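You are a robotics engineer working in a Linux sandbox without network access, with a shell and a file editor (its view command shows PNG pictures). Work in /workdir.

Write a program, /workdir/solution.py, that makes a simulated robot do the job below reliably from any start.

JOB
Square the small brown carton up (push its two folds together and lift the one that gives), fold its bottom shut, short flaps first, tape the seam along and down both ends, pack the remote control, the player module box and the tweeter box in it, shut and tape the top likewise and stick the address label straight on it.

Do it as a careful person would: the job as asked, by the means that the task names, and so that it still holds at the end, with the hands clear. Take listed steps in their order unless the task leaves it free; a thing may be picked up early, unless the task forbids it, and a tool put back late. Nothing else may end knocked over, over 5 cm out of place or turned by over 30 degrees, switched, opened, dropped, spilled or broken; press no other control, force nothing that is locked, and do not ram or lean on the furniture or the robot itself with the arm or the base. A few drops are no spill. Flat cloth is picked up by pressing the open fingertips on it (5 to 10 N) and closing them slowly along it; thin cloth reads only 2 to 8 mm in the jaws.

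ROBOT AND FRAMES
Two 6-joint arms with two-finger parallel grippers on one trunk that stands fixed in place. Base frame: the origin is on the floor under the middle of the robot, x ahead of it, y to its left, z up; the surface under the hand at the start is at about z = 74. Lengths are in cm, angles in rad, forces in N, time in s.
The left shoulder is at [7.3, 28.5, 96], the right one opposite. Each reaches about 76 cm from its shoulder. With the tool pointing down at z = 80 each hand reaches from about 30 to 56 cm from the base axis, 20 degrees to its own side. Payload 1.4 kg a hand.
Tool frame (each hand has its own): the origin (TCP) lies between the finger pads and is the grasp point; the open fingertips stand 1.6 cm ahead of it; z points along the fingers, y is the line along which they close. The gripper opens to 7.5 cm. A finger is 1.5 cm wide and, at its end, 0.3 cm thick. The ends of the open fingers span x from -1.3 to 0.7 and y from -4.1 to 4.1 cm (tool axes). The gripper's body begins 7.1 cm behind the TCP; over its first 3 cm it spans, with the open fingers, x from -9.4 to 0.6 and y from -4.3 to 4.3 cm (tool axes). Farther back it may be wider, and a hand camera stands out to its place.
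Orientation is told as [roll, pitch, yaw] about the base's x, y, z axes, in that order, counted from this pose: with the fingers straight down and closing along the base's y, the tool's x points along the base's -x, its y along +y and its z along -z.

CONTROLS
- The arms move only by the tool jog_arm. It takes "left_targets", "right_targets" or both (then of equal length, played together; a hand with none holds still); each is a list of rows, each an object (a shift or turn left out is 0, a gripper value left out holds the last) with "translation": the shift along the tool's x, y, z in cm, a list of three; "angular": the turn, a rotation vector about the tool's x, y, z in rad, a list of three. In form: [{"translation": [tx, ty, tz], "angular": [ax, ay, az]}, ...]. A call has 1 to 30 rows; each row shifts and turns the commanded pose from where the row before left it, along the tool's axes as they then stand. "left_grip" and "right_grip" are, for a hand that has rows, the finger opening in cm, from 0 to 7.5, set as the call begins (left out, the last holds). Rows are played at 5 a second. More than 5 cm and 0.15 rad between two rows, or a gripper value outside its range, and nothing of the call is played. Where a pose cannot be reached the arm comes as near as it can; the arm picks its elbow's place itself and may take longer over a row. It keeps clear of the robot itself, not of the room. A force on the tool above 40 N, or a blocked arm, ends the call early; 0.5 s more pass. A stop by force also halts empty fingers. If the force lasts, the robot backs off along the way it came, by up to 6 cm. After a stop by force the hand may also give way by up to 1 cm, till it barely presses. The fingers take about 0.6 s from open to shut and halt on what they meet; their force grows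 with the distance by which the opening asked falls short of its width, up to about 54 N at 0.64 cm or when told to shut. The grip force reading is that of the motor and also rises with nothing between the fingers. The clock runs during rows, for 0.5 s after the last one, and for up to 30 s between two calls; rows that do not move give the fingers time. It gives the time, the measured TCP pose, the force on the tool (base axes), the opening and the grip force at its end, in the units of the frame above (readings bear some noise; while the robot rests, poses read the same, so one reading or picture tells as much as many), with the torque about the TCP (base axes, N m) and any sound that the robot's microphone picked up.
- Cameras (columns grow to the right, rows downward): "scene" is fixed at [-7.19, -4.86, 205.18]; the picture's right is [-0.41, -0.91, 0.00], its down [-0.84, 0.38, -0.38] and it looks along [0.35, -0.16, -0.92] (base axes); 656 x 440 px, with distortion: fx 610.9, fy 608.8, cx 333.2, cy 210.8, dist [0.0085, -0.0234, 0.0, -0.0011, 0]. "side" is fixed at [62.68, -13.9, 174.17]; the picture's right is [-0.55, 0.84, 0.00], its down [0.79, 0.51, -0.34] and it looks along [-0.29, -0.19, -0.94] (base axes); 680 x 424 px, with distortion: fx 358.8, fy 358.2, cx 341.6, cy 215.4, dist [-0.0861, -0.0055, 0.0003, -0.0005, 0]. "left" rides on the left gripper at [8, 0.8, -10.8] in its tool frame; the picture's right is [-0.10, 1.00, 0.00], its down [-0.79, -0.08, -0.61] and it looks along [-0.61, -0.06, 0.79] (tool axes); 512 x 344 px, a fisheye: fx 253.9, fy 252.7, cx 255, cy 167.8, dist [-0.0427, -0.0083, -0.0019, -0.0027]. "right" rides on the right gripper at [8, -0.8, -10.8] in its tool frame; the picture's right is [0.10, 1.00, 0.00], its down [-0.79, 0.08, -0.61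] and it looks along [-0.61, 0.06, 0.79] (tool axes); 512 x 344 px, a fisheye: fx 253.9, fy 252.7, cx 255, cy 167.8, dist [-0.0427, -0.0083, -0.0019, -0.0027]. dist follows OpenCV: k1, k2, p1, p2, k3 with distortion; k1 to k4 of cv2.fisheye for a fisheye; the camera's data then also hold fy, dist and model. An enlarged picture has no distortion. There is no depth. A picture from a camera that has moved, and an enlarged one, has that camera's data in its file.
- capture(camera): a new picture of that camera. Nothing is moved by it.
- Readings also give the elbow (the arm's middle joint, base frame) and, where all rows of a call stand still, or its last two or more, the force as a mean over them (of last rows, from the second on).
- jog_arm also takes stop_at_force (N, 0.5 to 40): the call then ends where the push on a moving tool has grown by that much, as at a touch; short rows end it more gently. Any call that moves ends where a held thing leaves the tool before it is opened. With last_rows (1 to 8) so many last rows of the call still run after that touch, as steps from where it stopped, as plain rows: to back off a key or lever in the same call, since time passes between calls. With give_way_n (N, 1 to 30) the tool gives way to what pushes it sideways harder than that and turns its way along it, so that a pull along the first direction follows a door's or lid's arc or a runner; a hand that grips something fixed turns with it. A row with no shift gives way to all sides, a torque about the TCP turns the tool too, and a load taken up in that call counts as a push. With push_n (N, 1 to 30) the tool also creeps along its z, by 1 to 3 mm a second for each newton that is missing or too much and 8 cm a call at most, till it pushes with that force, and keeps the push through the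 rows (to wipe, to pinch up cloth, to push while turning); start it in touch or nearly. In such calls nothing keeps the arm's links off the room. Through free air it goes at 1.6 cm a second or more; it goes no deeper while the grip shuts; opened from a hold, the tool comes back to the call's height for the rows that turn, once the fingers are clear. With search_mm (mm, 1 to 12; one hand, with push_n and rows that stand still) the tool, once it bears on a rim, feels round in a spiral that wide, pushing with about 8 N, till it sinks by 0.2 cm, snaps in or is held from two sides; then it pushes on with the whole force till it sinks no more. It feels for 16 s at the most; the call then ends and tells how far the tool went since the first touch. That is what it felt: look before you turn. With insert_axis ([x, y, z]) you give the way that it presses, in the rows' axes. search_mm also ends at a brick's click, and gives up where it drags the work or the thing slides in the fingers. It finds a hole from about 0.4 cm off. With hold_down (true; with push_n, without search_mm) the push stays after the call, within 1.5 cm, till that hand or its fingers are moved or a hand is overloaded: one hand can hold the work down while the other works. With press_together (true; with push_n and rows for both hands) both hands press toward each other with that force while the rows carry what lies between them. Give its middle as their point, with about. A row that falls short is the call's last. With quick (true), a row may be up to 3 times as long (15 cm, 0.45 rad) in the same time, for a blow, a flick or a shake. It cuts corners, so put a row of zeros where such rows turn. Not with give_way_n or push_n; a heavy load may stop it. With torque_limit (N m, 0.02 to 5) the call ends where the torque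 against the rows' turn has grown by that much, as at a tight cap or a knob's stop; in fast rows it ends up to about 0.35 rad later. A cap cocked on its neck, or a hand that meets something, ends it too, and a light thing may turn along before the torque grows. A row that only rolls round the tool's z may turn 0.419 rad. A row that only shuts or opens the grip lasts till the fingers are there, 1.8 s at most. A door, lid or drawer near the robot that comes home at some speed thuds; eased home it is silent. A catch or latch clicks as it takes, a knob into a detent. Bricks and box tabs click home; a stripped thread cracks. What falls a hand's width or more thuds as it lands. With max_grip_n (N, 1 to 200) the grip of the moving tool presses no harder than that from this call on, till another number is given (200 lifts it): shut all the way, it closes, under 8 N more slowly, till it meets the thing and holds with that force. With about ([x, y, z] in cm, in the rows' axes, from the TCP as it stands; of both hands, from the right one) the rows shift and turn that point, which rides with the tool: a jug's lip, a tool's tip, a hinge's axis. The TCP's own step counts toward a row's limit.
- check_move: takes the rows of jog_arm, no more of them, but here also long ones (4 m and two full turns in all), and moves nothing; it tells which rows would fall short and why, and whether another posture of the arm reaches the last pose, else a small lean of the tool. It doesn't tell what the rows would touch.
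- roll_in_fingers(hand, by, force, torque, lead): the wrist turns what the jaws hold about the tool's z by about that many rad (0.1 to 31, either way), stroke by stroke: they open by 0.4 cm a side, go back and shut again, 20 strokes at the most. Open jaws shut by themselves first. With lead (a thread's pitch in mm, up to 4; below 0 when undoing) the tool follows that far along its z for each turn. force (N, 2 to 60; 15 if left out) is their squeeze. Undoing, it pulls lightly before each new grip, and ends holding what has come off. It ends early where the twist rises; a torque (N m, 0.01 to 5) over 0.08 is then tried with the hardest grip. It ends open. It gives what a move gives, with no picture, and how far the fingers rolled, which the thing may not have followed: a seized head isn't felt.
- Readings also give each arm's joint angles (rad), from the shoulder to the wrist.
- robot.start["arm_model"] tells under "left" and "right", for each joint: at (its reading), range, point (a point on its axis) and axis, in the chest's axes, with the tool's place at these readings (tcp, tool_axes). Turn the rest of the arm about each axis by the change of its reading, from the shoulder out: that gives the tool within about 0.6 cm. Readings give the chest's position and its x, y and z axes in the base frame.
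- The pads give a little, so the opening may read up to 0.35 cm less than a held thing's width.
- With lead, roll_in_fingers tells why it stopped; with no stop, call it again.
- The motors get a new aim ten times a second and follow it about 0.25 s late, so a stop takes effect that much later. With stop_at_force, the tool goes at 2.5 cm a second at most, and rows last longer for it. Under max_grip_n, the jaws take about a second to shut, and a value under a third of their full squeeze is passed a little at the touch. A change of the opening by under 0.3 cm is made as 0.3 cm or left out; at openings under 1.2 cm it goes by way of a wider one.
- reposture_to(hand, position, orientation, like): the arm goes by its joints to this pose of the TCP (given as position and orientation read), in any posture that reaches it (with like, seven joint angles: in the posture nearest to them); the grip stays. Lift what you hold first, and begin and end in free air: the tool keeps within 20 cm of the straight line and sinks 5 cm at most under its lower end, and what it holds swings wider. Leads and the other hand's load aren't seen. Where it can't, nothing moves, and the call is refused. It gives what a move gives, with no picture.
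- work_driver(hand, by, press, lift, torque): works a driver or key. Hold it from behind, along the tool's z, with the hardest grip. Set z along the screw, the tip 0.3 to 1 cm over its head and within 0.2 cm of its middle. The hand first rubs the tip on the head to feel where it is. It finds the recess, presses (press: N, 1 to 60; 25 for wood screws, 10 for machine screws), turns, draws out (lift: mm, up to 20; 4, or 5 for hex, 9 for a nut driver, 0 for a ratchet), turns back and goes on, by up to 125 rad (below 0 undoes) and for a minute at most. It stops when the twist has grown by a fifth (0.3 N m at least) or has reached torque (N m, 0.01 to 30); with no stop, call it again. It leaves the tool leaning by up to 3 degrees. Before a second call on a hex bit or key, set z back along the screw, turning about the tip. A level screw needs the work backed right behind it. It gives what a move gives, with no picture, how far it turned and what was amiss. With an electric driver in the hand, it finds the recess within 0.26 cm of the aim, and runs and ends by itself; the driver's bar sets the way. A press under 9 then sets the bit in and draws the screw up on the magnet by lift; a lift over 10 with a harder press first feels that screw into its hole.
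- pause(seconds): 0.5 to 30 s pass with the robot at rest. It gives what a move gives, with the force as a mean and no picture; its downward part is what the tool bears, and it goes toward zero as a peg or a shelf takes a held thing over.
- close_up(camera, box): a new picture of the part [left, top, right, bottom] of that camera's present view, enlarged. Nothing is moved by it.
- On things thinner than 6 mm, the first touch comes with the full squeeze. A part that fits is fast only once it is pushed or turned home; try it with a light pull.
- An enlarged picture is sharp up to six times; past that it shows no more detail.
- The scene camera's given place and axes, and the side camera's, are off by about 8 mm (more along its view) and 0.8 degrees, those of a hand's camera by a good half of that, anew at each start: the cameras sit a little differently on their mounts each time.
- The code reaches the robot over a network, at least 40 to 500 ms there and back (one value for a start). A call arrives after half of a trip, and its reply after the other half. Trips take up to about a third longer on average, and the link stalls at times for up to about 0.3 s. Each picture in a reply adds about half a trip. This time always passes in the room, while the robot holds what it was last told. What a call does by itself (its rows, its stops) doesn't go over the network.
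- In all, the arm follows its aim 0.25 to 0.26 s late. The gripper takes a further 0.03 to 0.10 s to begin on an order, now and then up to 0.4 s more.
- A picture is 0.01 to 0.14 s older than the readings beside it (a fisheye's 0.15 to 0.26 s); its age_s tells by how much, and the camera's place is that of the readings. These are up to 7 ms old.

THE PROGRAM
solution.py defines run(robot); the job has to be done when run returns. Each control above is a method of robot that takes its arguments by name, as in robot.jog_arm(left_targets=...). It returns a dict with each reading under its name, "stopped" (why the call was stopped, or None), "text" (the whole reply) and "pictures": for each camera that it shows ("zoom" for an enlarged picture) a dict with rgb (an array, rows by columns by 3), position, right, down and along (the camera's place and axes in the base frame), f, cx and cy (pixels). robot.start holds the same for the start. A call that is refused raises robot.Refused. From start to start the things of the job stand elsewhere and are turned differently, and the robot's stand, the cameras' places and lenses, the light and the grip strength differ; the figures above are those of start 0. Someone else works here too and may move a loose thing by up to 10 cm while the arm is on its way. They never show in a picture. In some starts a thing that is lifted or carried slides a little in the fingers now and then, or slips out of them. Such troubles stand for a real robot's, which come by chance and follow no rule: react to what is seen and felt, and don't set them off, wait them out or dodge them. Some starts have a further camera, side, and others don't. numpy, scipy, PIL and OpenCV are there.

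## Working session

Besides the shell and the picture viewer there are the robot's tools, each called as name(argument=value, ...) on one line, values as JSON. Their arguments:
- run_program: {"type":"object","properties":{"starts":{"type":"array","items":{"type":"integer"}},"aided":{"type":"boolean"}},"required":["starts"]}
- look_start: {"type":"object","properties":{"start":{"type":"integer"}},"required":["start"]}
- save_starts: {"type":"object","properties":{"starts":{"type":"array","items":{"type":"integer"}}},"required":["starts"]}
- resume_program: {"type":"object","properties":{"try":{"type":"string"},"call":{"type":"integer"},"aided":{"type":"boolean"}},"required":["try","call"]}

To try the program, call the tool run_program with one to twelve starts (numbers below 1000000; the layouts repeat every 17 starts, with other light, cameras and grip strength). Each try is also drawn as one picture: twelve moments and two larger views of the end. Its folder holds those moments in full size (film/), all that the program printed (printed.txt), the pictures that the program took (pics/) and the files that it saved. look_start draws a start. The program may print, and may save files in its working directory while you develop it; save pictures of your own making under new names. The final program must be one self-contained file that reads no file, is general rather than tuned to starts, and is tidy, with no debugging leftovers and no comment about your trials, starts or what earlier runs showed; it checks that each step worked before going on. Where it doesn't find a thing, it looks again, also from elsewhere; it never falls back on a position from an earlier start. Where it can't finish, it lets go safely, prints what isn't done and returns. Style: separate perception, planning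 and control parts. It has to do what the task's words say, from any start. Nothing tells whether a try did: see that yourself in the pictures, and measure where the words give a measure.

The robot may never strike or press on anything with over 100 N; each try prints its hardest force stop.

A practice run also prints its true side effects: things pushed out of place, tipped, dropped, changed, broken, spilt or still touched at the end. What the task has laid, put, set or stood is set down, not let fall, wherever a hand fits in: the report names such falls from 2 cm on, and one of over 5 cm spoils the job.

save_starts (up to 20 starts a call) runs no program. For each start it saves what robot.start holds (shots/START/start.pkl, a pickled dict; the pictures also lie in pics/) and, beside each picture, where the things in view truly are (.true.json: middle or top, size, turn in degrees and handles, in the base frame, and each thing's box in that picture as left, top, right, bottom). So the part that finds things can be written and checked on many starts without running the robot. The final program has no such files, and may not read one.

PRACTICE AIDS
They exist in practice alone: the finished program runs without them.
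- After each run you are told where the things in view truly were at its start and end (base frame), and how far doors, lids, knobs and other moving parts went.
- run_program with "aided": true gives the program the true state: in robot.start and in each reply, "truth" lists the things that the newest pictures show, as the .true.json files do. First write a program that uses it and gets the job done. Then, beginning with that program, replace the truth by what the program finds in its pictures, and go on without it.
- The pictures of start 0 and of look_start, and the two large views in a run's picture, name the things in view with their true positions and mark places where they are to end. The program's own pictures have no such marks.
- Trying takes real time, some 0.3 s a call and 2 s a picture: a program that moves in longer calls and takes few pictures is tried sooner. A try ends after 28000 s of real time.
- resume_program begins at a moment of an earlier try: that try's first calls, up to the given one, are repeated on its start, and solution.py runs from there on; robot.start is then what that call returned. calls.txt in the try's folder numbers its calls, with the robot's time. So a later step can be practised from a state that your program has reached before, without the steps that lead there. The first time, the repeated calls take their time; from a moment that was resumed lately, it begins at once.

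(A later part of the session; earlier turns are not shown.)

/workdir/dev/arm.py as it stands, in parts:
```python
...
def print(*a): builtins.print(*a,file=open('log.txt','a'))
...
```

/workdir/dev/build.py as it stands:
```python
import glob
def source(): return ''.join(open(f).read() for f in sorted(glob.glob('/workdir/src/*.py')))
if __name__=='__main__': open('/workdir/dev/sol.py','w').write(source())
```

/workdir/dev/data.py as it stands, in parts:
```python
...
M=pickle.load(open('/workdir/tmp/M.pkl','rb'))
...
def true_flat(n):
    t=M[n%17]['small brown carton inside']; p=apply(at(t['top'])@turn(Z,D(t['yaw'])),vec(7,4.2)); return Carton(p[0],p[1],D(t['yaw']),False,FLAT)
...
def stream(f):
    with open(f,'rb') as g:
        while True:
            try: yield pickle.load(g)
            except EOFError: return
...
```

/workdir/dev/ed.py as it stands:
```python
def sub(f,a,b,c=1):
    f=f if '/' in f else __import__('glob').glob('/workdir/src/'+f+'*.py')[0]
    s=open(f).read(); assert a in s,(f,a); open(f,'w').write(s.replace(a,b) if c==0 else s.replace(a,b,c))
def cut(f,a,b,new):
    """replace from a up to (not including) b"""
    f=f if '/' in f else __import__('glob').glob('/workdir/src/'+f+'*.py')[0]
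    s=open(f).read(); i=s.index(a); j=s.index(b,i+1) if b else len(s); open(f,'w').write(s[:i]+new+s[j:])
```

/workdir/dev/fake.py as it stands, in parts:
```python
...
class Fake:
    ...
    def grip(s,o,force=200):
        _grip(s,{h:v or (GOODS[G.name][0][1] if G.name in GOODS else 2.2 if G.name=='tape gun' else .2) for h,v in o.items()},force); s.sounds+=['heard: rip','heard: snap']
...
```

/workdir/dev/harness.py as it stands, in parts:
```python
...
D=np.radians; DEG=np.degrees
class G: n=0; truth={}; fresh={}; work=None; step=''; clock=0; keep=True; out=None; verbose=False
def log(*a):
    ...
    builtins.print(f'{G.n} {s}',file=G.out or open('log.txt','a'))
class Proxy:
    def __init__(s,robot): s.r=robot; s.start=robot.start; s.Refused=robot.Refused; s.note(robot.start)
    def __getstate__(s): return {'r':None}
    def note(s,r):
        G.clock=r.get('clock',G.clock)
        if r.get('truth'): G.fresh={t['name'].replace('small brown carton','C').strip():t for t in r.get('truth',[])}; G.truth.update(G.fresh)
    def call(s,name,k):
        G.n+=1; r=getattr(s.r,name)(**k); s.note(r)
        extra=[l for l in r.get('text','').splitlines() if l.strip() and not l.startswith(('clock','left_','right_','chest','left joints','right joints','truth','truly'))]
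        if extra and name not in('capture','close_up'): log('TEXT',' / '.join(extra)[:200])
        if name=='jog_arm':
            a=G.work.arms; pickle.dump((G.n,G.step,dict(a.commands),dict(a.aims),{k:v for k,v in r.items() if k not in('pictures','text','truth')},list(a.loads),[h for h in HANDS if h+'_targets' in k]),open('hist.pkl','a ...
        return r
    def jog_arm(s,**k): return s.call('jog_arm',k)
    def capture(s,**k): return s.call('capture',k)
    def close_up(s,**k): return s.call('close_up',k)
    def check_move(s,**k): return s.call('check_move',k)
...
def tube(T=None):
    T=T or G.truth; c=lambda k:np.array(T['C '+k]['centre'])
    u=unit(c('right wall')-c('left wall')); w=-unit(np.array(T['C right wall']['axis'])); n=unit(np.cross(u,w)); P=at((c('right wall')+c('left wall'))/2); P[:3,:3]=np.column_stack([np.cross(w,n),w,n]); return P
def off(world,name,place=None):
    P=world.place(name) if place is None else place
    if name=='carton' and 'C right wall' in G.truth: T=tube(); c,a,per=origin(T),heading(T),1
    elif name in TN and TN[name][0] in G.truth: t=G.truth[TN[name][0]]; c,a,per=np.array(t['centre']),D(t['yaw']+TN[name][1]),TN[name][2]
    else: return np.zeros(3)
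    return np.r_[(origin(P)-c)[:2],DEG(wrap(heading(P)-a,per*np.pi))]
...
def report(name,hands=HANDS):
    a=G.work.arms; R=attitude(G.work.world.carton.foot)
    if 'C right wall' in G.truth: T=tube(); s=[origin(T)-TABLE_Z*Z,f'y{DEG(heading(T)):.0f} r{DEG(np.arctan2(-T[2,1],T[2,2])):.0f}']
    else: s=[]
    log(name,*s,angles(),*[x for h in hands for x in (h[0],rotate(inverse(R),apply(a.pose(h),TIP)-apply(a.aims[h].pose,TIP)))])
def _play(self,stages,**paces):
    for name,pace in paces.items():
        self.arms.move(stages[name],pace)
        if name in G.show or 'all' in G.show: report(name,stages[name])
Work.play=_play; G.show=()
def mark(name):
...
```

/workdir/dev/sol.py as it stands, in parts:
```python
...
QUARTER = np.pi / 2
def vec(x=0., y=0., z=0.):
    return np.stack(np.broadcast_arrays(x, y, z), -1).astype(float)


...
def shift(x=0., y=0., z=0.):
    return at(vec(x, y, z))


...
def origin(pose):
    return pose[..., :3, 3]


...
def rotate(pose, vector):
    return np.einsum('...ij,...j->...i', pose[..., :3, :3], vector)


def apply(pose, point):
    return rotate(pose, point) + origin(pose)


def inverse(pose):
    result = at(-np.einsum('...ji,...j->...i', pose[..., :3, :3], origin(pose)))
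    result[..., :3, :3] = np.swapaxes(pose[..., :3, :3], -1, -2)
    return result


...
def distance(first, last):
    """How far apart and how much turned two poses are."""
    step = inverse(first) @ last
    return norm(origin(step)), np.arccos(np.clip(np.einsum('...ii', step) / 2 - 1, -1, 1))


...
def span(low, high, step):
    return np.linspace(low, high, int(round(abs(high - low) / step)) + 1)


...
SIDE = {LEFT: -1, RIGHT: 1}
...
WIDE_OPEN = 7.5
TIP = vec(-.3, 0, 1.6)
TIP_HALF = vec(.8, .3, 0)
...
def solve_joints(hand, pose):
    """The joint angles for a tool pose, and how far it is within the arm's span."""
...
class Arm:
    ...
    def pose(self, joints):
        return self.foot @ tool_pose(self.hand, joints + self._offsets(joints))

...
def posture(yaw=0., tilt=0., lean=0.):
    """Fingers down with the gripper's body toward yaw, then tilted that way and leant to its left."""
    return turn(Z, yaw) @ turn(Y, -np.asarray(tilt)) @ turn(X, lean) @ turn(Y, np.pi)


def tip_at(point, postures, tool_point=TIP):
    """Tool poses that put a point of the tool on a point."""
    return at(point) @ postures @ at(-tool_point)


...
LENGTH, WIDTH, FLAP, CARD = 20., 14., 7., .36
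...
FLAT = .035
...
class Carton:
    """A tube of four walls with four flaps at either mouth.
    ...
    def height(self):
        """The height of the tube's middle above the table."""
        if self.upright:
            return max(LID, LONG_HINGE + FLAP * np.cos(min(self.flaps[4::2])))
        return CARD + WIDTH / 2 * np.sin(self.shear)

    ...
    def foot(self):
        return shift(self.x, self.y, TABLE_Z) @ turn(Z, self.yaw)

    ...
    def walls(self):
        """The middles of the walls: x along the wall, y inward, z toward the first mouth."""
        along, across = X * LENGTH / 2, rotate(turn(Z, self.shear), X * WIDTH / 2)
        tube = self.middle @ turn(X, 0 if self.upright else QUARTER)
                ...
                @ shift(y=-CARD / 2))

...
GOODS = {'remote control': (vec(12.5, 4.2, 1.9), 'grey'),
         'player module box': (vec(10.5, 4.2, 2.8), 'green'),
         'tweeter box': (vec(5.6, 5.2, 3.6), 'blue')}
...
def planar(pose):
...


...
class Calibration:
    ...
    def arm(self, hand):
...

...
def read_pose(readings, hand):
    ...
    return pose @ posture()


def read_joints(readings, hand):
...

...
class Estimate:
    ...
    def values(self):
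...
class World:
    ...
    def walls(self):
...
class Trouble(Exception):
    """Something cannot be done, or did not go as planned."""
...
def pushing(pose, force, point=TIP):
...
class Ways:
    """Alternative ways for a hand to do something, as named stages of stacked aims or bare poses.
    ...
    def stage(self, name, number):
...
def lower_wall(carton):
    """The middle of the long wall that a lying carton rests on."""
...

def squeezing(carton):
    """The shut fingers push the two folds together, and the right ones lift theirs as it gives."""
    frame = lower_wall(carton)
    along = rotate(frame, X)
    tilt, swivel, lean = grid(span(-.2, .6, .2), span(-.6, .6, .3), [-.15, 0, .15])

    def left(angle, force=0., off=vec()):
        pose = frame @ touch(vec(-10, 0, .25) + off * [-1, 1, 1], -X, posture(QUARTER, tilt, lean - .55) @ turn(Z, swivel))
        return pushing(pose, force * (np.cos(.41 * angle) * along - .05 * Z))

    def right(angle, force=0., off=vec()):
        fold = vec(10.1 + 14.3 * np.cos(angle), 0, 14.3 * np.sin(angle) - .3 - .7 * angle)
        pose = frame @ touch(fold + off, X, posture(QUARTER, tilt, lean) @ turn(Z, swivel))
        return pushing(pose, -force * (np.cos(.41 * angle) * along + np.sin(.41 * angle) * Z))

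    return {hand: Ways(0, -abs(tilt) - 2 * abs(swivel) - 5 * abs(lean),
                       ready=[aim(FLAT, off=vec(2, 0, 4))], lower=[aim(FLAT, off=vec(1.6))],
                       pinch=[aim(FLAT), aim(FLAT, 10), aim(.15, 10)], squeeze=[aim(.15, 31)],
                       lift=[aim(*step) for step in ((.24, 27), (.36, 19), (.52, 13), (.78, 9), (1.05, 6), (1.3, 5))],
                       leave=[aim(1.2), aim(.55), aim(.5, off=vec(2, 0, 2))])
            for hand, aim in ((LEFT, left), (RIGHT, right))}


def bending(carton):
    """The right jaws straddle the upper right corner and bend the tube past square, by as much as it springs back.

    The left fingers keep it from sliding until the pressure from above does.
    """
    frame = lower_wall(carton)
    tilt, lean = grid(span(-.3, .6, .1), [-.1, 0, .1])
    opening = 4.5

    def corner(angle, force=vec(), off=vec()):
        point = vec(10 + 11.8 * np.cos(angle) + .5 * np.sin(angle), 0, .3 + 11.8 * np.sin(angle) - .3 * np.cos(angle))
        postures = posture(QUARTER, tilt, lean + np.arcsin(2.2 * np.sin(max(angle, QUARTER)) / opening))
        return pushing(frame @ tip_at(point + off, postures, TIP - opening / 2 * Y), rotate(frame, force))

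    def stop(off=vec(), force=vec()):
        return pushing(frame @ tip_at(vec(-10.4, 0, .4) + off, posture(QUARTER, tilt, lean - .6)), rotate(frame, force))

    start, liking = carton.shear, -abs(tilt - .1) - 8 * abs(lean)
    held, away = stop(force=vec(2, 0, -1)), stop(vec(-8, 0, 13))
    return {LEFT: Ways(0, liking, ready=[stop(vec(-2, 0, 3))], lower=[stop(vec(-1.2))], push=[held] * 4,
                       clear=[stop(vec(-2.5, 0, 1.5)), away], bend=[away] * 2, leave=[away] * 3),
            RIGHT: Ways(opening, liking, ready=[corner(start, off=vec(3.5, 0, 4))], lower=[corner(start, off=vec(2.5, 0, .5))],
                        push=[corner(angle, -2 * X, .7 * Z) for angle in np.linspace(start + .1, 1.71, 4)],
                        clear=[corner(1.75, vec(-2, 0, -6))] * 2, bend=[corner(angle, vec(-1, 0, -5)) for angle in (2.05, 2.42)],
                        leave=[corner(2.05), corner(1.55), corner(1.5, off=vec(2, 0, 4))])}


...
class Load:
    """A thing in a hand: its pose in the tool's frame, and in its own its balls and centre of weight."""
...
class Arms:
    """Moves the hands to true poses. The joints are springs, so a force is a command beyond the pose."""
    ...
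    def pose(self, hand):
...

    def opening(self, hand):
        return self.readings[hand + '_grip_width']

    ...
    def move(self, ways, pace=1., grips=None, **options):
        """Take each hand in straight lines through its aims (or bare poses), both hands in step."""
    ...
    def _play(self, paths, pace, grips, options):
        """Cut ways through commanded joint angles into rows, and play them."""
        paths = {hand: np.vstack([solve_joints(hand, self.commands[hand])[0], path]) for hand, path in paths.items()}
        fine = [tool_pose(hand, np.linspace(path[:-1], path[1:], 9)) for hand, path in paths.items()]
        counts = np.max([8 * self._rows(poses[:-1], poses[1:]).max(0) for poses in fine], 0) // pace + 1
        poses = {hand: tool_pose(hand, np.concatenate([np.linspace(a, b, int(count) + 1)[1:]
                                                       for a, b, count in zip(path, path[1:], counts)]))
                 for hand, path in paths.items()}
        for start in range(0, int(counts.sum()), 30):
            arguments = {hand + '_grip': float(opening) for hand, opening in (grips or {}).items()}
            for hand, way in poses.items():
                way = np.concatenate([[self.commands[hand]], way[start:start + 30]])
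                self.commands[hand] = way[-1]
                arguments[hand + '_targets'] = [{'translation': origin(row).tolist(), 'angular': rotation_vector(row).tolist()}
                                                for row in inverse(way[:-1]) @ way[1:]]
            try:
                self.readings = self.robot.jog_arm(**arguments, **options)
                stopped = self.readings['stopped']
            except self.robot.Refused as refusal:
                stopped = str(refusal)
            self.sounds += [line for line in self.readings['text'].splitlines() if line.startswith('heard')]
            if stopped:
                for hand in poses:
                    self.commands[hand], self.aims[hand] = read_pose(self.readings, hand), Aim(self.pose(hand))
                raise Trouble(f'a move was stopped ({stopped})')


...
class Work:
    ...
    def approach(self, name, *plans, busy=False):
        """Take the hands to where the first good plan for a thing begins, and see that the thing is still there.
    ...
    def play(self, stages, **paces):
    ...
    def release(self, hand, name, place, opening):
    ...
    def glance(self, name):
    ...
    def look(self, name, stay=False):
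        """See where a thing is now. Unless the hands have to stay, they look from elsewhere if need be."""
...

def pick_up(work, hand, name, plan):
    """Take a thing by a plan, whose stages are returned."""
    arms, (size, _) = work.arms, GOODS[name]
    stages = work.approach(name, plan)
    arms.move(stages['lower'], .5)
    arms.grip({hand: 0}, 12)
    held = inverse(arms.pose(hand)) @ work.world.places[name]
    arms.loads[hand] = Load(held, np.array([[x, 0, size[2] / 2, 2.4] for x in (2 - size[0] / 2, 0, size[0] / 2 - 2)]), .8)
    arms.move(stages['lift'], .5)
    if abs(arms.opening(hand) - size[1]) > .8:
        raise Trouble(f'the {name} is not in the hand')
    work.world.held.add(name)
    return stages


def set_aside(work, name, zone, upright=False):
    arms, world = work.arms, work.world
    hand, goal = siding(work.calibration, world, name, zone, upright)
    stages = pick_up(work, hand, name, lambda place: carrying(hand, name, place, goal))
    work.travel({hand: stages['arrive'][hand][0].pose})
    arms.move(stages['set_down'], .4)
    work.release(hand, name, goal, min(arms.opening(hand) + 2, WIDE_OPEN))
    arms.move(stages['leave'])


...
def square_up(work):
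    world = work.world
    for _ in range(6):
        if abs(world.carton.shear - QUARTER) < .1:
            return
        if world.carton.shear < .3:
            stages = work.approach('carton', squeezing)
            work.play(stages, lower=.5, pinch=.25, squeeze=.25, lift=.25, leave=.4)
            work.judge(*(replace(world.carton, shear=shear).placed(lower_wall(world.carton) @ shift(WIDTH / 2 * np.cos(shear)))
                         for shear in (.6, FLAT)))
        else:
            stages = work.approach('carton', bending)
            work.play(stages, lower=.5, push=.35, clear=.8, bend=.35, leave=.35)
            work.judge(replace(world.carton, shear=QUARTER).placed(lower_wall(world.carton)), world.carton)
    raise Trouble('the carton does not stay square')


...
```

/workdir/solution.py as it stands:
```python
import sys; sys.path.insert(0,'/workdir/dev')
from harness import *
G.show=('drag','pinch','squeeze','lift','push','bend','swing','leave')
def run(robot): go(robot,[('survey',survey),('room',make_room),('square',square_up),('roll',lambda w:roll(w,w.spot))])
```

```bash
cd /workdir && cat > tmp/h1.py <<'E'
import sys; sys.path.insert(0,'dev')
from data import *
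np.set_printoptions(precision=2)
for run,ns in (('047_start2',(56,57,58)),('047_start4',(76,77)),('047_start7',(101,102))):
    T={n:t for n,t in stream(f'runs/{run}/truth.pkl')}
    for n,step,cmd,aims,r,loads,hs in stream(f'runs/{run}/hist.pkl'):
        if n in ns:
            for h in HANDS:
                p=read_pose(r,h); print(run,n,h,'F',r[h+'_ft_force'],'cmd-read',origin(cmd[h])-origin(p),np.degrees(distance(cmd[h],p)[1]).round(),'dq',solve_joints(h,cmd[h])[0]-read_joints(r,h))
            print({k[2:]:(t.get('now'),np.round(t['centre'],1).tolist()) if 'centre' in t else None for k,t in T[n].items() if k.startswith('C') and ('wall' in k or k=='C')})
E
python3 tmp/h1.py; sed -n 1,60p runs/012_start12/solution.py; cat runs/012_start12/log.txt 2>/dev/null | cut -c1-200 | tail -30
```

```text
047_start2 56 left F [-2.1, 0.6, 3.9] cmd-read [-0.11  0.01 -0.25] 0.0 dq [-0.    0.01 -0.   -0.   -0.    0.  ]
047_start2 56 right F [-0.6, -0.6, 1.9] cmd-read [-0.1  -0.1  -0.18] 0.0 dq [-0.01  0.01  0.   -0.01 -0.   -0.  ]
{'': (None, [32.5, -1.2, 74.2]), 'right wall': (2.0, [30.4, -18.1, 74.4]), 'left wall': (2.0, [32.8, 1.8, 74.8]), 'back wall': (178.0, [30.8, -15.1, 75.1])}
047_start2 57 left F [-0.3, 10.5, 1.0] cmd-read [-0.15 -3.51  1.96] 10.0 dq [-0.04  0.   -0.02 -0.06  0.15 -0.04]
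047_start2 57 right F [-1.2, -10.0, -2.0] cmd-read [1.87 4.82 0.66] 12.0 dq [ 0.04 -0.01 -0.02 -0.07 -0.19  0.04]
{'': (None, [32.5, -1.3, 74.6]), 'right wall': (2.0, [30.6, -18.2, 75.6]), 'left wall': (2.0, [32.8, 1.7, 75.1]), 'back wall': (178.0, [31.0, -15.2, 76.1])}
047_start2 58 left F [1.6, 1.1, -1.1] cmd-read [ -2.04 -10.54   8.13] 34.0 dq [-0.14 -0.01 -0.05 -0.23  0.52 -0.14]
047_start2 58 right F [-1.1, -1.9, 1.0] cmd-read [ 4.23 15.67  4.62] 44.0 dq [ 0.11 -0.02 -0.06 -0.29 -0.68  0.14]
{'': (None, [32.5, -1.1, 74.2]), 'left wall': (2.0, [32.7, 1.9, 74.8]), 'right wall': (2.0, [31.4, -18.1, 74.4]), 'back wall': (178.0, [31.6, -15.1, 75.1])}
047_start4 76 left F [0.1, 13.4, 0.7] cmd-read [-0.18 -5.86  4.54] 15.0 dq [-0.05 -0.01 -0.05 -0.17  0.11 -0.04]
047_start4 76 right F [0.6, -11.3, -1.6] cmd-read [-1.06  5.23  0.25] 13.0 dq [ 0.04  0.01  0.01  0.09 -0.19  0.05]
{'': (None, [33.9, -19.0, 74.7]), 'right wall': (2.0, [32.5, -36.0, 75.8]), 'left wall': (2.0, [34.1, -16.0, 75.2]), 'back wall': (178.0, [32.7, -32.9, 76.3])}
047_start4 77 left F [-1.9, 1.2, 3.6] cmd-read [ -4.27 -14.4   16.29] 46.0 dq [-0.13 -0.04 -0.11 -0.55  0.39 -0.14]
047_start4 77 right F [-0.5, -0.2, 0.9] cmd-read [-4.5  16.64  4.11] 45.0 dq [ 0.12  0.04  0.07  0.32 -0.66  0.17]
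{'': (None, [33.6, -19.4, 74.2]), 'right wall': (2.0, [32.4, -36.4, 74.4]), 'left wall': (2.0, [33.8, -16.4, 74.8]), 'back wall': (178.0, [32.6, -33.3, 75.0])}
047_start7 101 left F [-0.5, 10.6, 0.6] cmd-read [ 0.1  -4.79  3.54] 13.0 dq [-0.04 -0.01 -0.04 -0.13  0.12 -0.04]
047_start7 101 right F [-1.6, -10.2, -3.9] cmd-read [-0.09  4.23  0.29] 11.0 dq [ 0.04 -0.    0.01  0.03 -0.19  0.04]
{'': (None, [30.8, -11.7, 74.6]), 'right wall': (2.0, [28.7, -28.6, 75.6]), 'left wall': (2.0, [31.2, -8.7, 75.1]), 'back wall': (178.0, [29.0, -25.6, 76.1])}
047_start7 102 left F [-2.1, 1.9, 1.4] cmd-read [ -2.39 -13.39  13.44] 43.0 dq [-0.11 -0.04 -0.11 -0.48  0.44 -0.13]
047_start7 102 right F [-0.9, -1.1, 0.2] cmd-read [-1.69 14.16  3.17] 40.0 dq [ 0.1   0.02  0.03  0.12 -0.68  0.16]
{'': (None, [30.7, -11.9, 74.2]), 'right wall': (2.0, [28.7, -28.8, 74.4]), 'left wall': (2.0, [31.1, -8.9, 74.8]), 'back wall': (178.0, [29.1, -25.8, 75.1])}
import sys; sys.path.insert(0,'/workdir/dev'); sys.dont_write_bytecode=True
from arm import *
FROM=('008_start12',30)
def frame(b):
    t=b.truth['C back wall']; ax=np.array(t['axis']); v=-unit([ax[0],ax[1],0]); u=np.cross(v,Z)
    return pose(vec(*t['centre'][:2],74)-14*u,np.column_stack([u,v,Z]))
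def run(robot):
    b=begin(robot,FROM)
    for k,(ll,lr,zl,zr) in enumerate([(0,0,.3,.2),(.4,0,.3,.2),(.15,.15,.3,.2),(.6,.6,.3,1.0),(0,.4,.3,.2),(.6,.6,.6,.7)]):
        F=frame(b); u,v=F[:3,0],F[:3,1]; yaw=np.arctan2(v[1],v[0])
        def tip(h,uu,zz):
            R=down([0,0,0],yaw,.0,{'left':-ll,'right':lr}[h])[:3,:3]; p=app(F,[uu,0,zz])
            return pose(p-R@TIP,R)
        b.move({'left':tip('left',-12,4),'right':tip('right',26,4)},grip={h:0 for h in H})
        b.move({'left':tip('left',-11.8,zl),'right':tip('right',25.8,zr)},step=1)
        if k==0:
            for h in H: b.call('close_up',camera=h,box=[170,40,340,160])
        b.move({'left':tip('left',-10.2,zl),'right':tip('right',24.2,zr)},step=.5); b.show(f'near {k}')
        for f,dz in((5,0),(10,0),(16,0),(16,1),(23,1),(30,1)):
            b.move({'left':push(tip('left',-10.9,zl),f*u-Z),'right':push(tip('right',24.9,zr+dz),-f*u-.5*Z)},step=.6)
            if b.truth['C left wall']['now']>4: break
        b.show(f'{f} N'); print(b.truth['C right wall']['centre'])
        if b.truth['C left wall']['now']>4: break
        b.move({'left':push(tip('left',-10.9,zl),10*u),'right':push(tip('right',24.9,zr),-10*u)},step=1)
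        b.move({'left':push(tip('left',-11.9,zl+.3),0*u),'right':push(tip('right',25.9,zr+.3),0*u)},step=1)
    b.mark('gave')
    b.snap('right'); b.snap('left'); b.snap('scene')
35 near 0  l p[42.8  9.3 76. ] e[0.2 0.  0.1] a0.3 F[-4.  2.  0.] g0.0| r p[ 31.7 -23.5  75.7] e[ 0.1 -0.1 -0.1] a0.3 F[-5. -1.  1.] g0.0  Lw=2 Rw=2
41 30 N  l p[42.3  8.  76. ] e[-0.5 -1.9  0.1] a3.8 F[ 8. 26.  1.] g0.0| r p[ 32.3 -22.5  76.8] e[ 1.   1.5 -0. ] a4.6 F[ -9. -25.  -0.] g0.0  Lw=2 Rw=2
[34.4, -16.6, 75.1]
46 near 1  l p[42.7 10.  75.9] e[ 0.2 -0.   0.1] a0.2 F[-1.  2. -2.] g0.0| r p[ 32.  -23.4  75.7] e[ 0.1 -0.1 -0.1] a0.4 F[-1. -0.  1.] g0.0  Lw=2 Rw=2
52 30 N  l p[42.  9. 76.] e[-0.7 -1.8  0.2] a3.4 F[11. 26.  0.] g0.0| r p[ 32.9 -22.3  76.9] e[1.2 1.7 0.1] a5.4 F[ -6. -24.   1.] g0.0  Lw=6 Rw=6
[34.9, -16.3, 74.9]
MARK gave call 52 t 98.4
```

```bash
cd /workdir && cat > tmp/h2.py <<'E'
import sys; sys.path.insert(0,'dev')
from data import *
for n in (12,2):
  T=true_flat(n); F=T.foot@shift(-7)
  for k,t in M[n].items():
    if 'carton' in k and ('wall' in k or 'flap' not in k or n==12 and 'top' in k):
        print(k[18:],{a:(np.round(apply(inverse(F),np.array(b)),2).tolist() if a in('centre','top','pivot','point','hinge') else b) for a,b in t.items() if a not in('name','box','axis','yaw','tilt')})
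  print()
E
python3 tmp/h2.py; ls runs/012_start12/pics runs/013_start12/pics; cat runs/013_start12/log.txt | cut -c1-190
```

```text
 inside {'top': [-0.0, -4.2, 7.3], 'size': [18.8, 12.8]}
 back wall {'centre': [13.96, 0.14, 1.1], 'moves': 'turns', 'pivot': [23.92, 0.25, 0.9], 'now': 178.0, 'shut_open': [90.0, 0.0]}
 left wall {'centre': [-3.03, 0.02, 0.8], 'moves': 'turns', 'pivot': [3.96, 0.12, 0.9], 'now': 2.0, 'shut_open': [90.0, 0.0]}
 back top flap {'centre': [13.89, 8.52, 1.1], 'handles': [[55.4, -15.6, 75.1]], 'moves': 'turns', 'pivot': [13.89, 5.01, 1.1], 'now': 0.0, 'shut_open': [90.0, 0.0]}
 front top flap {'centre': [-0.12, 8.42, 0.2], 'handles': [[60.1, -2.5, 74.2]], 'moves': 'turns', 'pivot': [-0.12, 4.91, 0.2], 'now': 0.0, 'shut_open': [90.0, 0.0]}
 left top flap {'centre': [-3.09, 8.08, 0.8], 'handles': [[60.7, 0.5, 74.8]], 'moves': 'turns', 'pivot': [-3.05, 4.48, 0.8], 'now': 0.0, 'shut_open': [90.0, 0.0]}
 right wall {'centre': [17.03, 0.19, 0.4], 'moves': 'turns', 'pivot': [9.91, 0.15, 0.3], 'now': 2.0, 'shut_open': [90.0, 0.0]}
 right top flap {'centre': [16.9, 8.12, 0.4], 'handles': [[54.0, -18.3, 74.4]], 'moves': 'turns', 'pivot': [16.91, 4.61, 0.4], 'now': -0.0, 'shut_open': [90.0, 0.0]}

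 {'centre': [-0.11, 0.06, 0.2], 'size': [20.0, 9.6, 0.4], 'foot_top_z': [74.0, 74.3]}
 inside {'top': [-0.0, -4.2, 7.3], 'size': [18.8, 12.8]}
 left wall {'centre': [-3.04, 0.06, 0.8], 'moves': 'turns', 'pivot': [3.94, 0.09, 0.9], 'now': 2.0, 'shut_open': [90.0, 0.0]}
 back wall {'centre': [13.93, 0.1, 1.1], 'moves': 'turns', 'pivot': [23.95, 0.21, 0.9], 'now': 178.0, 'shut_open': [90.0, 0.0]}
 right wall {'centre': [16.97, 0.18, 0.4], 'moves': 'turns', 'pivot': [9.9, 0.16, 0.3], 'now': 2.0, 'shut_open': [90.0, 0.0]}

[39.6  0.  74. ] -0.28379410920832787
left [-8.57  0.06  0.56]
right [23.17  0.12  1.31]
53 12  l p[42.2  9.3 75.9] e[-0.3 -1.5  0.1] a2.1 F[ 4. 14.  1.] g0.0| r p[ 33.3 -22.5  78. ] e[ 0.9  0.9 -0.1] a4.0 F[ -2. -16.  -0.] g0.0  Lw=11
    [array([-9. ,  0.2,  0.4]), array([23.3,  0.6,  2.5])] [10.   0.   0.4]
MARK  call 53 t 100.2
54 20  l p[42.3  9.6 75.8] e[-0.1 -1.2  0.1] a1.0 F[5. 5. 0.] g0.0| r p[ 33.3 -22.4  79.6] e[ 0.6  0.5 -0.4] a2.6 F[ 2. -8. -2.] g0.0  Lw=13
    [array([-9.3,  0.2,  0.4]), array([23.2,  0.5,  4. ])] [10.   0.   0.4]
MARK  call 54 t 101.7
55 30  l p[42.4 10.  75.7] e[-0.  -0.8 -0. ] a0.5 F[1. 4. 0.] g0.0| r p[ 33.  -21.8  81.7] e[ 0.1  0.1 -0.5] a0.8 F[-6. -7. -1.] g0.0  Lw=8
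    [array([-9.7,  0.2,  0.3]), array([22.7,  0. ,  6.1])] [10.   0.   0.4]
MARK  call 55 t 103.0
56 45  l p[42.7 10.6 75.7] e[ 0.2 -0.2  0. ] a0.9 F[ 2.  2. -0.] g0.0| r p[ 33.1 -20.5  84.5] e[-0.4 -0.8 -0.5] a2.0 F[-0. -5. -1.] g0.0  Lw=6
    [array([-10.4,   0.3,   0.3]), array([21.5, -0.2,  8.9])] [10.   0.   0.4]
MARK  call 57 t 104.4
58 60  l p[42.8 11.1 75.7] e[0.3 0.2 0. ] a0.9 F[-0.  4.  2.] g0.0| r p[ 33.  -19.1  86.9] e[-1.3 -2.3 -0.3] a5.4 F[-4. -9.  1.] g0.0  Lw=6
    [array([-10.8,   0.3,   0.3]), array([20.3, -0.7, 11.3])] [10.   0.   0.4]
MARK  call 58 t 106.6
59 75  l p[43.  11.5 75.7] e[0.5 0.5 0. ] a1.5 F[-2.  5.  3.] g0.0| r p[ 33.1 -17.7  88.5] e[-2.3 -4.2  0.1] a10.7 F[ -7. -13.   3.] g0.0  Lw=14
    [array([-11.2,   0.3,   0.3]), array([19.1, -1.1, 12.9])] [10.   0.   0.4]
MARK  call 59 t 108.1
60 90  l p[42.9 11.2 75.7] e[0.4 0.3 0.1] a1.7 F[-1.  3.  1.] g0.0| r p[ 36.5 -10.1  88.7] e[ 0.2 -0.1 -0.2] a0.3 F[-4. -4.  0.] g0.0  Lw=84
    [array([-10.9,   0.4,   0.4]), array([10.6,  0.2, 13.1])] [10.   0.   0.4]
MARK  call 61 t 109.7
62 100  l p[42.9 11.1 75.7] e[0.4 0.1 0.1] a1.0 F[6. 3. 0.] g0.0| r p[37.3 -7.3 88.3] e[ 0.3  0.3 -0.2] a1.1 F[-9. -8.  0.] g0.0  Lt=3 Lw=98 Rw=98
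    [array([-10.7,   0.4,   0.4]), array([ 7.6,  0.2, 12.7])] [8.78 0.27 0.4 ]
MARK  call 62 t 111.6
64 free  l p[42.5 10.3 75.8] e[-0.  -0.7  0.2] a1.2 F[-1.  2.  1.] g0.0| r p[ 34.8 -16.1  91.4] e[ 0.2  0.1 -0.2] a0.3 F[5. 2. 0.] g0.0  Ft=1 Lt=1 Lw=43 Rw=43
65 later  l p[42.5 10.3 75.8] e[-0.  -0.7  0.2] a1.2 F[-0.  1.  0.] g0.0| r p[ 34.8 -16.1  91.3] e[ 0.2  0.1 -0.3] a0.3 F[2. 1. 0.] g0.0  Ft=1 Lt=1 Lw=43 Rw=43ls: cannot access 'runs/012_start12/pics': No such file or directory
ls: cannot access 'runs/013_start12/pics': No such file or directory
```

```bash
cd /workdir && cat > tmp/h3.py <<'E'
import sys; sys.path.insert(0,'dev')
from data import *
run='047_start0'
T={n:t for n,t in stream(f'runs/{run}/truth.pkl')}
w=pickle.load(open(f'runs/{run}/state_fail.pkl','rb'))[1]
print('remote est',planar(w.world.places['remote control']), M[0]['remote control'])
for n,step,cmd,aims,r,loads,hs in stream(f'runs/{run}/hist.pkl'):
    if n>=49:
        for h in hs:
            P=w.calibration.arm(h).pose(read_joints(r,h))
            print(n,h,'aim',apply(aims[h].pose,TIP),'is',apply(P,TIP),'z',P[:3,2],'y',P[:3,1],'w',r[h+'_grip_width'],r[h+'_grip_force'],r[h+'_ft_force'],{k:T[n].get('remote control',{}).get(k) for k in('centre','yaw')})
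E
python3 tmp/h3.py
```

```text
remote est (np.float64(53.00165352844105), np.float64(-26.605709970877264), np.float64(1.344517331224255)) {'name': 'remote control', 'centre': [52.7, -26.6, 74.9], 'size': [4.2, 12.5, 1.9], 'yaw': 166.0, 'tilt': 0, 'foot_top_z': [74.0, 75.9], 'box': [116, 196, 140, 215]}
49 left aim [58.8  7.3 81.1] is [58.8  7.2 80.8] z [ 0.5 -0.5 -0.8] y [ 0.6  0.8 -0.1] w 6.21 0.0 [2.6, -2.2, 2.8] {'centre': [52.7, -26.6, 74.9], 'yaw': 166.0}
50 right aim [ 52.4 -28.3  81.3] is [ 52.6 -28.3  81.3] z [ 0.1  0.5 -0.9] y [-1.   0.2 -0. ] w 6.61 0.1 [0.0, -0.2, 0.0] {'centre': [52.7, -26.6, 74.9], 'yaw': 166.0}
55 right aim [ 53.1 -26.4  74.9] is [ 53.  -26.6  76.1] z [ 0.1  0.5 -0.9] y [-1.   0.2  0. ] w 6.61 0.4 [-7.4, -1.8, 5.8] {'centre': [50.9, -21.4, 74.9], 'yaw': 165.0}
56 right aim [ 53.1 -26.4  74.9] is [ 53.5 -26.3  76.2] z [ 0.1  0.5 -0.8] y [-1.   0.2 -0. ] w 0.0 20.0 [-2.2, -0.7, 4.1] {'centre': [52.6, -21.4, 74.9], 'yaw': 170.0}
57 right aim [ 52.8 -27.4  80.6] is [ 52.8 -27.3  80.7] z [ 0.1  0.5 -0.8] y [-1.   0.2  0. ] w 0.0 20.0 [-8.1, 2.5, -1.5] {'centre': [52.6, -21.4, 74.9], 'yaw': 170.0}
```

View /workdir/runs/047_start0/film.png

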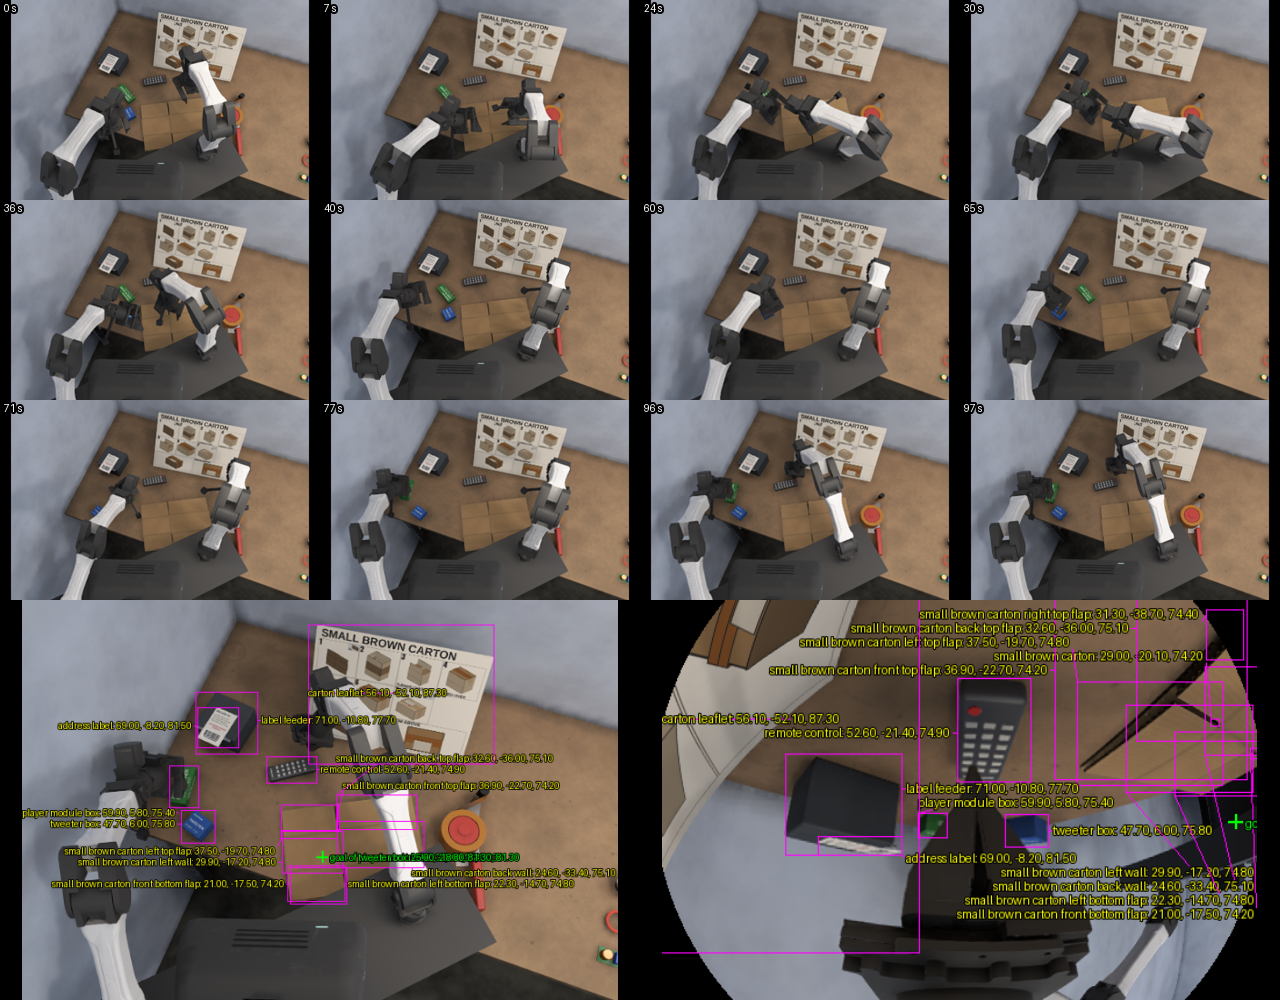

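```bash
cd /workdir
cat > tmp/e.py <<'E'
import sys; sys.path.insert(0,'dev')
from ed import *
cut('d2','def squeezing(carton):','def bending(carton):','''def squeezing(carton, higher=0.):
    """The fingertips push the two folds together, and the right one lifts its fold as it gives.

    A push opens the tube only between its two layers. So each hand leans outward and
    stands on the table with one finger, which puts the other one's edge at that height.
    """
    frame, lean, yaw = lower_wall(carton), .62, span(-.6, .6, .3)
    ways = {}
    for hand, side in SIDE.items():
        def fold(angle):
            return vec(side * LENGTH / 2, 0, CARD) + (side > 0) * WIDTH * vec(np.cos(angle), 0, np.sin(angle))

        def aim(angle, force=0., down=0., off=vec()):
            pose = frame @ tip_at(fold(angle) + off * [side, 1, 1], posture(QUARTER + yaw, 0, side * lean), edge)
            return pushing(pose, rotate(frame, -side * force * vec(np.cos(.41 * angle), 0, np.sin(.41 * angle)) - down * Z), edge)

        opening = max((fold(FLAT)[2] + higher) / np.sin(lean) - 2 * TIP_HALF[1], 0)
        edge, rest = TIP - side * (opening / 2 + TIP_HALF[1]) * Y, 2. * (side < 0)
        ways[hand] = Ways(opening, -abs(yaw), ready=[aim(FLAT, off=vec(2, 0, 4))],
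                          lower=[aim(FLAT, off=1.6 * X), aim(FLAT, down=4, off=1.6 * X)],
                          pinch=[aim(FLAT, 3, 4), aim(FLAT, 10, 4), aim(.17, 10, rest)],
                          squeeze=[aim(.17, force, rest) for force in (15, 20, 24, 28, 32)],
                          lift=[aim(*step, rest) for step in ((.2, 19), (.34, 16), (.52, 12), (.78, 8), (1.05, 5), (1.3, 4))],
                          leave=[aim(1.2), aim(.55), aim(.5, off=vec(2, 0, 2))])
    return ways


''')
sub('g_','''            work.play(stages, lower=.5, pinch=.25, squeeze=.25, lift=.25, leave=.4)
''','''            work.play(stages, lower=.5, pinch=.25)
            for step in range(3):
                work.arms.move({hand: aims[step:step + 1] for hand, aims in stages['squeeze'].items()}, .5)
            work.play(stages, lift=.25, leave=.4)
''')
cut('g_','def pick_up(','def set_aside(','''def pick_up(work, hand, name, plan):
    """Take a thing by a plan, whose stages are returned."""
    arms, places, (size, _) = work.arms, work.world.places, GOODS[name]
    for _ in range(4):
        stages = work.approach(name, plan)
        expected, opening = places[name], arms.opening(hand)
        arms.move(stages['lower'], .5)
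        work.glance(name)
        if distance(expected, places[name])[0] < 1.3 and arms.miss(hand)[2] < .8:
            arms.grip({hand: 0}, 12)
            shape = np.array([[x, 0, size[2] / 2, 2.4] for x in (2 - size[0] / 2, 0, size[0] / 2 - 2)])
            arms.loads[hand] = Load(inverse(arms.aims[hand].pose) @ expected, shape, .8)
            if abs(arms.opening(hand) - size[1]) < .8:
                arms.move(stages['lift'], .5)
            if abs(arms.opening(hand) - size[1]) < .8:
                work.world.held.add(name)
                return stages
            work.release(hand, name, places[name], opening)
        arms.move(stages['ready'])
        work.look(name)
    raise Trouble(f'the {name} cannot be picked up')


''')
sub('e_','''    def opening(self, hand):''','''    def miss(self, hand, point=TIP):
        """Where a point of the tool is, from where it is aimed."""
        return apply(self.pose(hand), point) - apply(self.aims[hand].pose, point)

    def opening(self, hand):''')
sub('e_',"float(opening) for hand","float(np.clip(opening, 0, WIDE_OPEN)) for hand")
H='/workdir/dev/harness.py'
sub(H,"'truth','truly'))]","'truth','truly','head pan'))]")
sub(H,"""G.truth.update(G.fresh)
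""","""G.truth.update({k:t for k,t in G.fresh.items() if k not in('C right wall','C left wall')}); walls()
""")
sub(H,"class Proxy:",'''def walls():
    F=G.fresh
    if 'C right wall' in F and 'C left wall' in F: G.truth.update(F); G.tube_n=G.n
class Proxy:''')
sub(H,"class G: n=0;","class G: tube_n=0; n=0;")
sub(H,"if 'C right wall' in G.truth: T=tube(); s=","if G.tube_n==G.n: T=tube(); s=")
sub(H,"if name=='carton' and 'C right wall' in G.truth:","if name=='carton' and G.n-G.tube_n<4:")
sub(H,"""def _play(self,stages,**paces):
    for name,pace in paces.items():
        self.arms.move(stages[name],pace)
        if name in G.show or 'all' in G.show: report(name,stages[name])
Work.play=_play; G.show=()""",'''class Stage(dict): pass
_chosen=sol.chosen; _move=Arms.move
def chosen_(ways,numbers):
    out={}
    for name,st in _chosen(ways,numbers).items():
        out[name]=st
        for aims in st.values():
            for a in aims: a.name=name
    return out
def move_(self,ways,*a,**k):
    name=getattr(next(iter(ways.values()))[-1],'name','') if 'grips' not in k else 'grip'
    try: return _move(self,ways,*a,**k)
    finally:
        if name and (name in G.show or 'all' in G.show or G.step in G.show): report(name,ways)
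sol.chosen=chosen_; Arms.move=move_; G.show=()''')
E
python3 tmp/e.py && python3 dev/build.py && python3 - <<'E'
import sys; sys.path.insert(0,'/workdir/dev')
from data import *
c=Carton(30,-15,-QUARTER,shear=FLAT); W=squeezing(c); F=inverse(lower_wall(c))
for h in HANDS:
    P=W[h].stage('pinch',2)[0].pose; o=W[h].opening
    print(h,o,[apply(F@P,TIP+s*(o/2+.3)*Y) for s in(-1,1)],apply(F@P,-10*Z))
E
sed -i "s/^G.show.*/G.show=('pinch','squeeze','lift','push','bend','swing','leave')/" solution.py; python3 dev/fake.py 2
```

```text
left 0.0195838469862899 [array([-9.5 , -0.  ,  0.72]), array([-10.  ,  -0.  ,   0.36])] [-16.49  -0.3    9.98]
right 0.8627341375946548 [array([23.99, -0.  ,  0.85]), array([22.8, -0. ,  1.7])] [30.14 -0.3  10.72]
-- 2
0 == survey t=0 cpu=1
0 == room t=0 cpu=1
4 == square t=9 cpu=4
18 == roll t=43 cpu=5
23 == end t=60 cpu=5
```

```bash
cd /workdir && sed -i 's/edge, rest = TIP - side/edge, rest = TIP + side/' src/d2_plans.py && python3 dev/build.py
```

```text
(no output)
```

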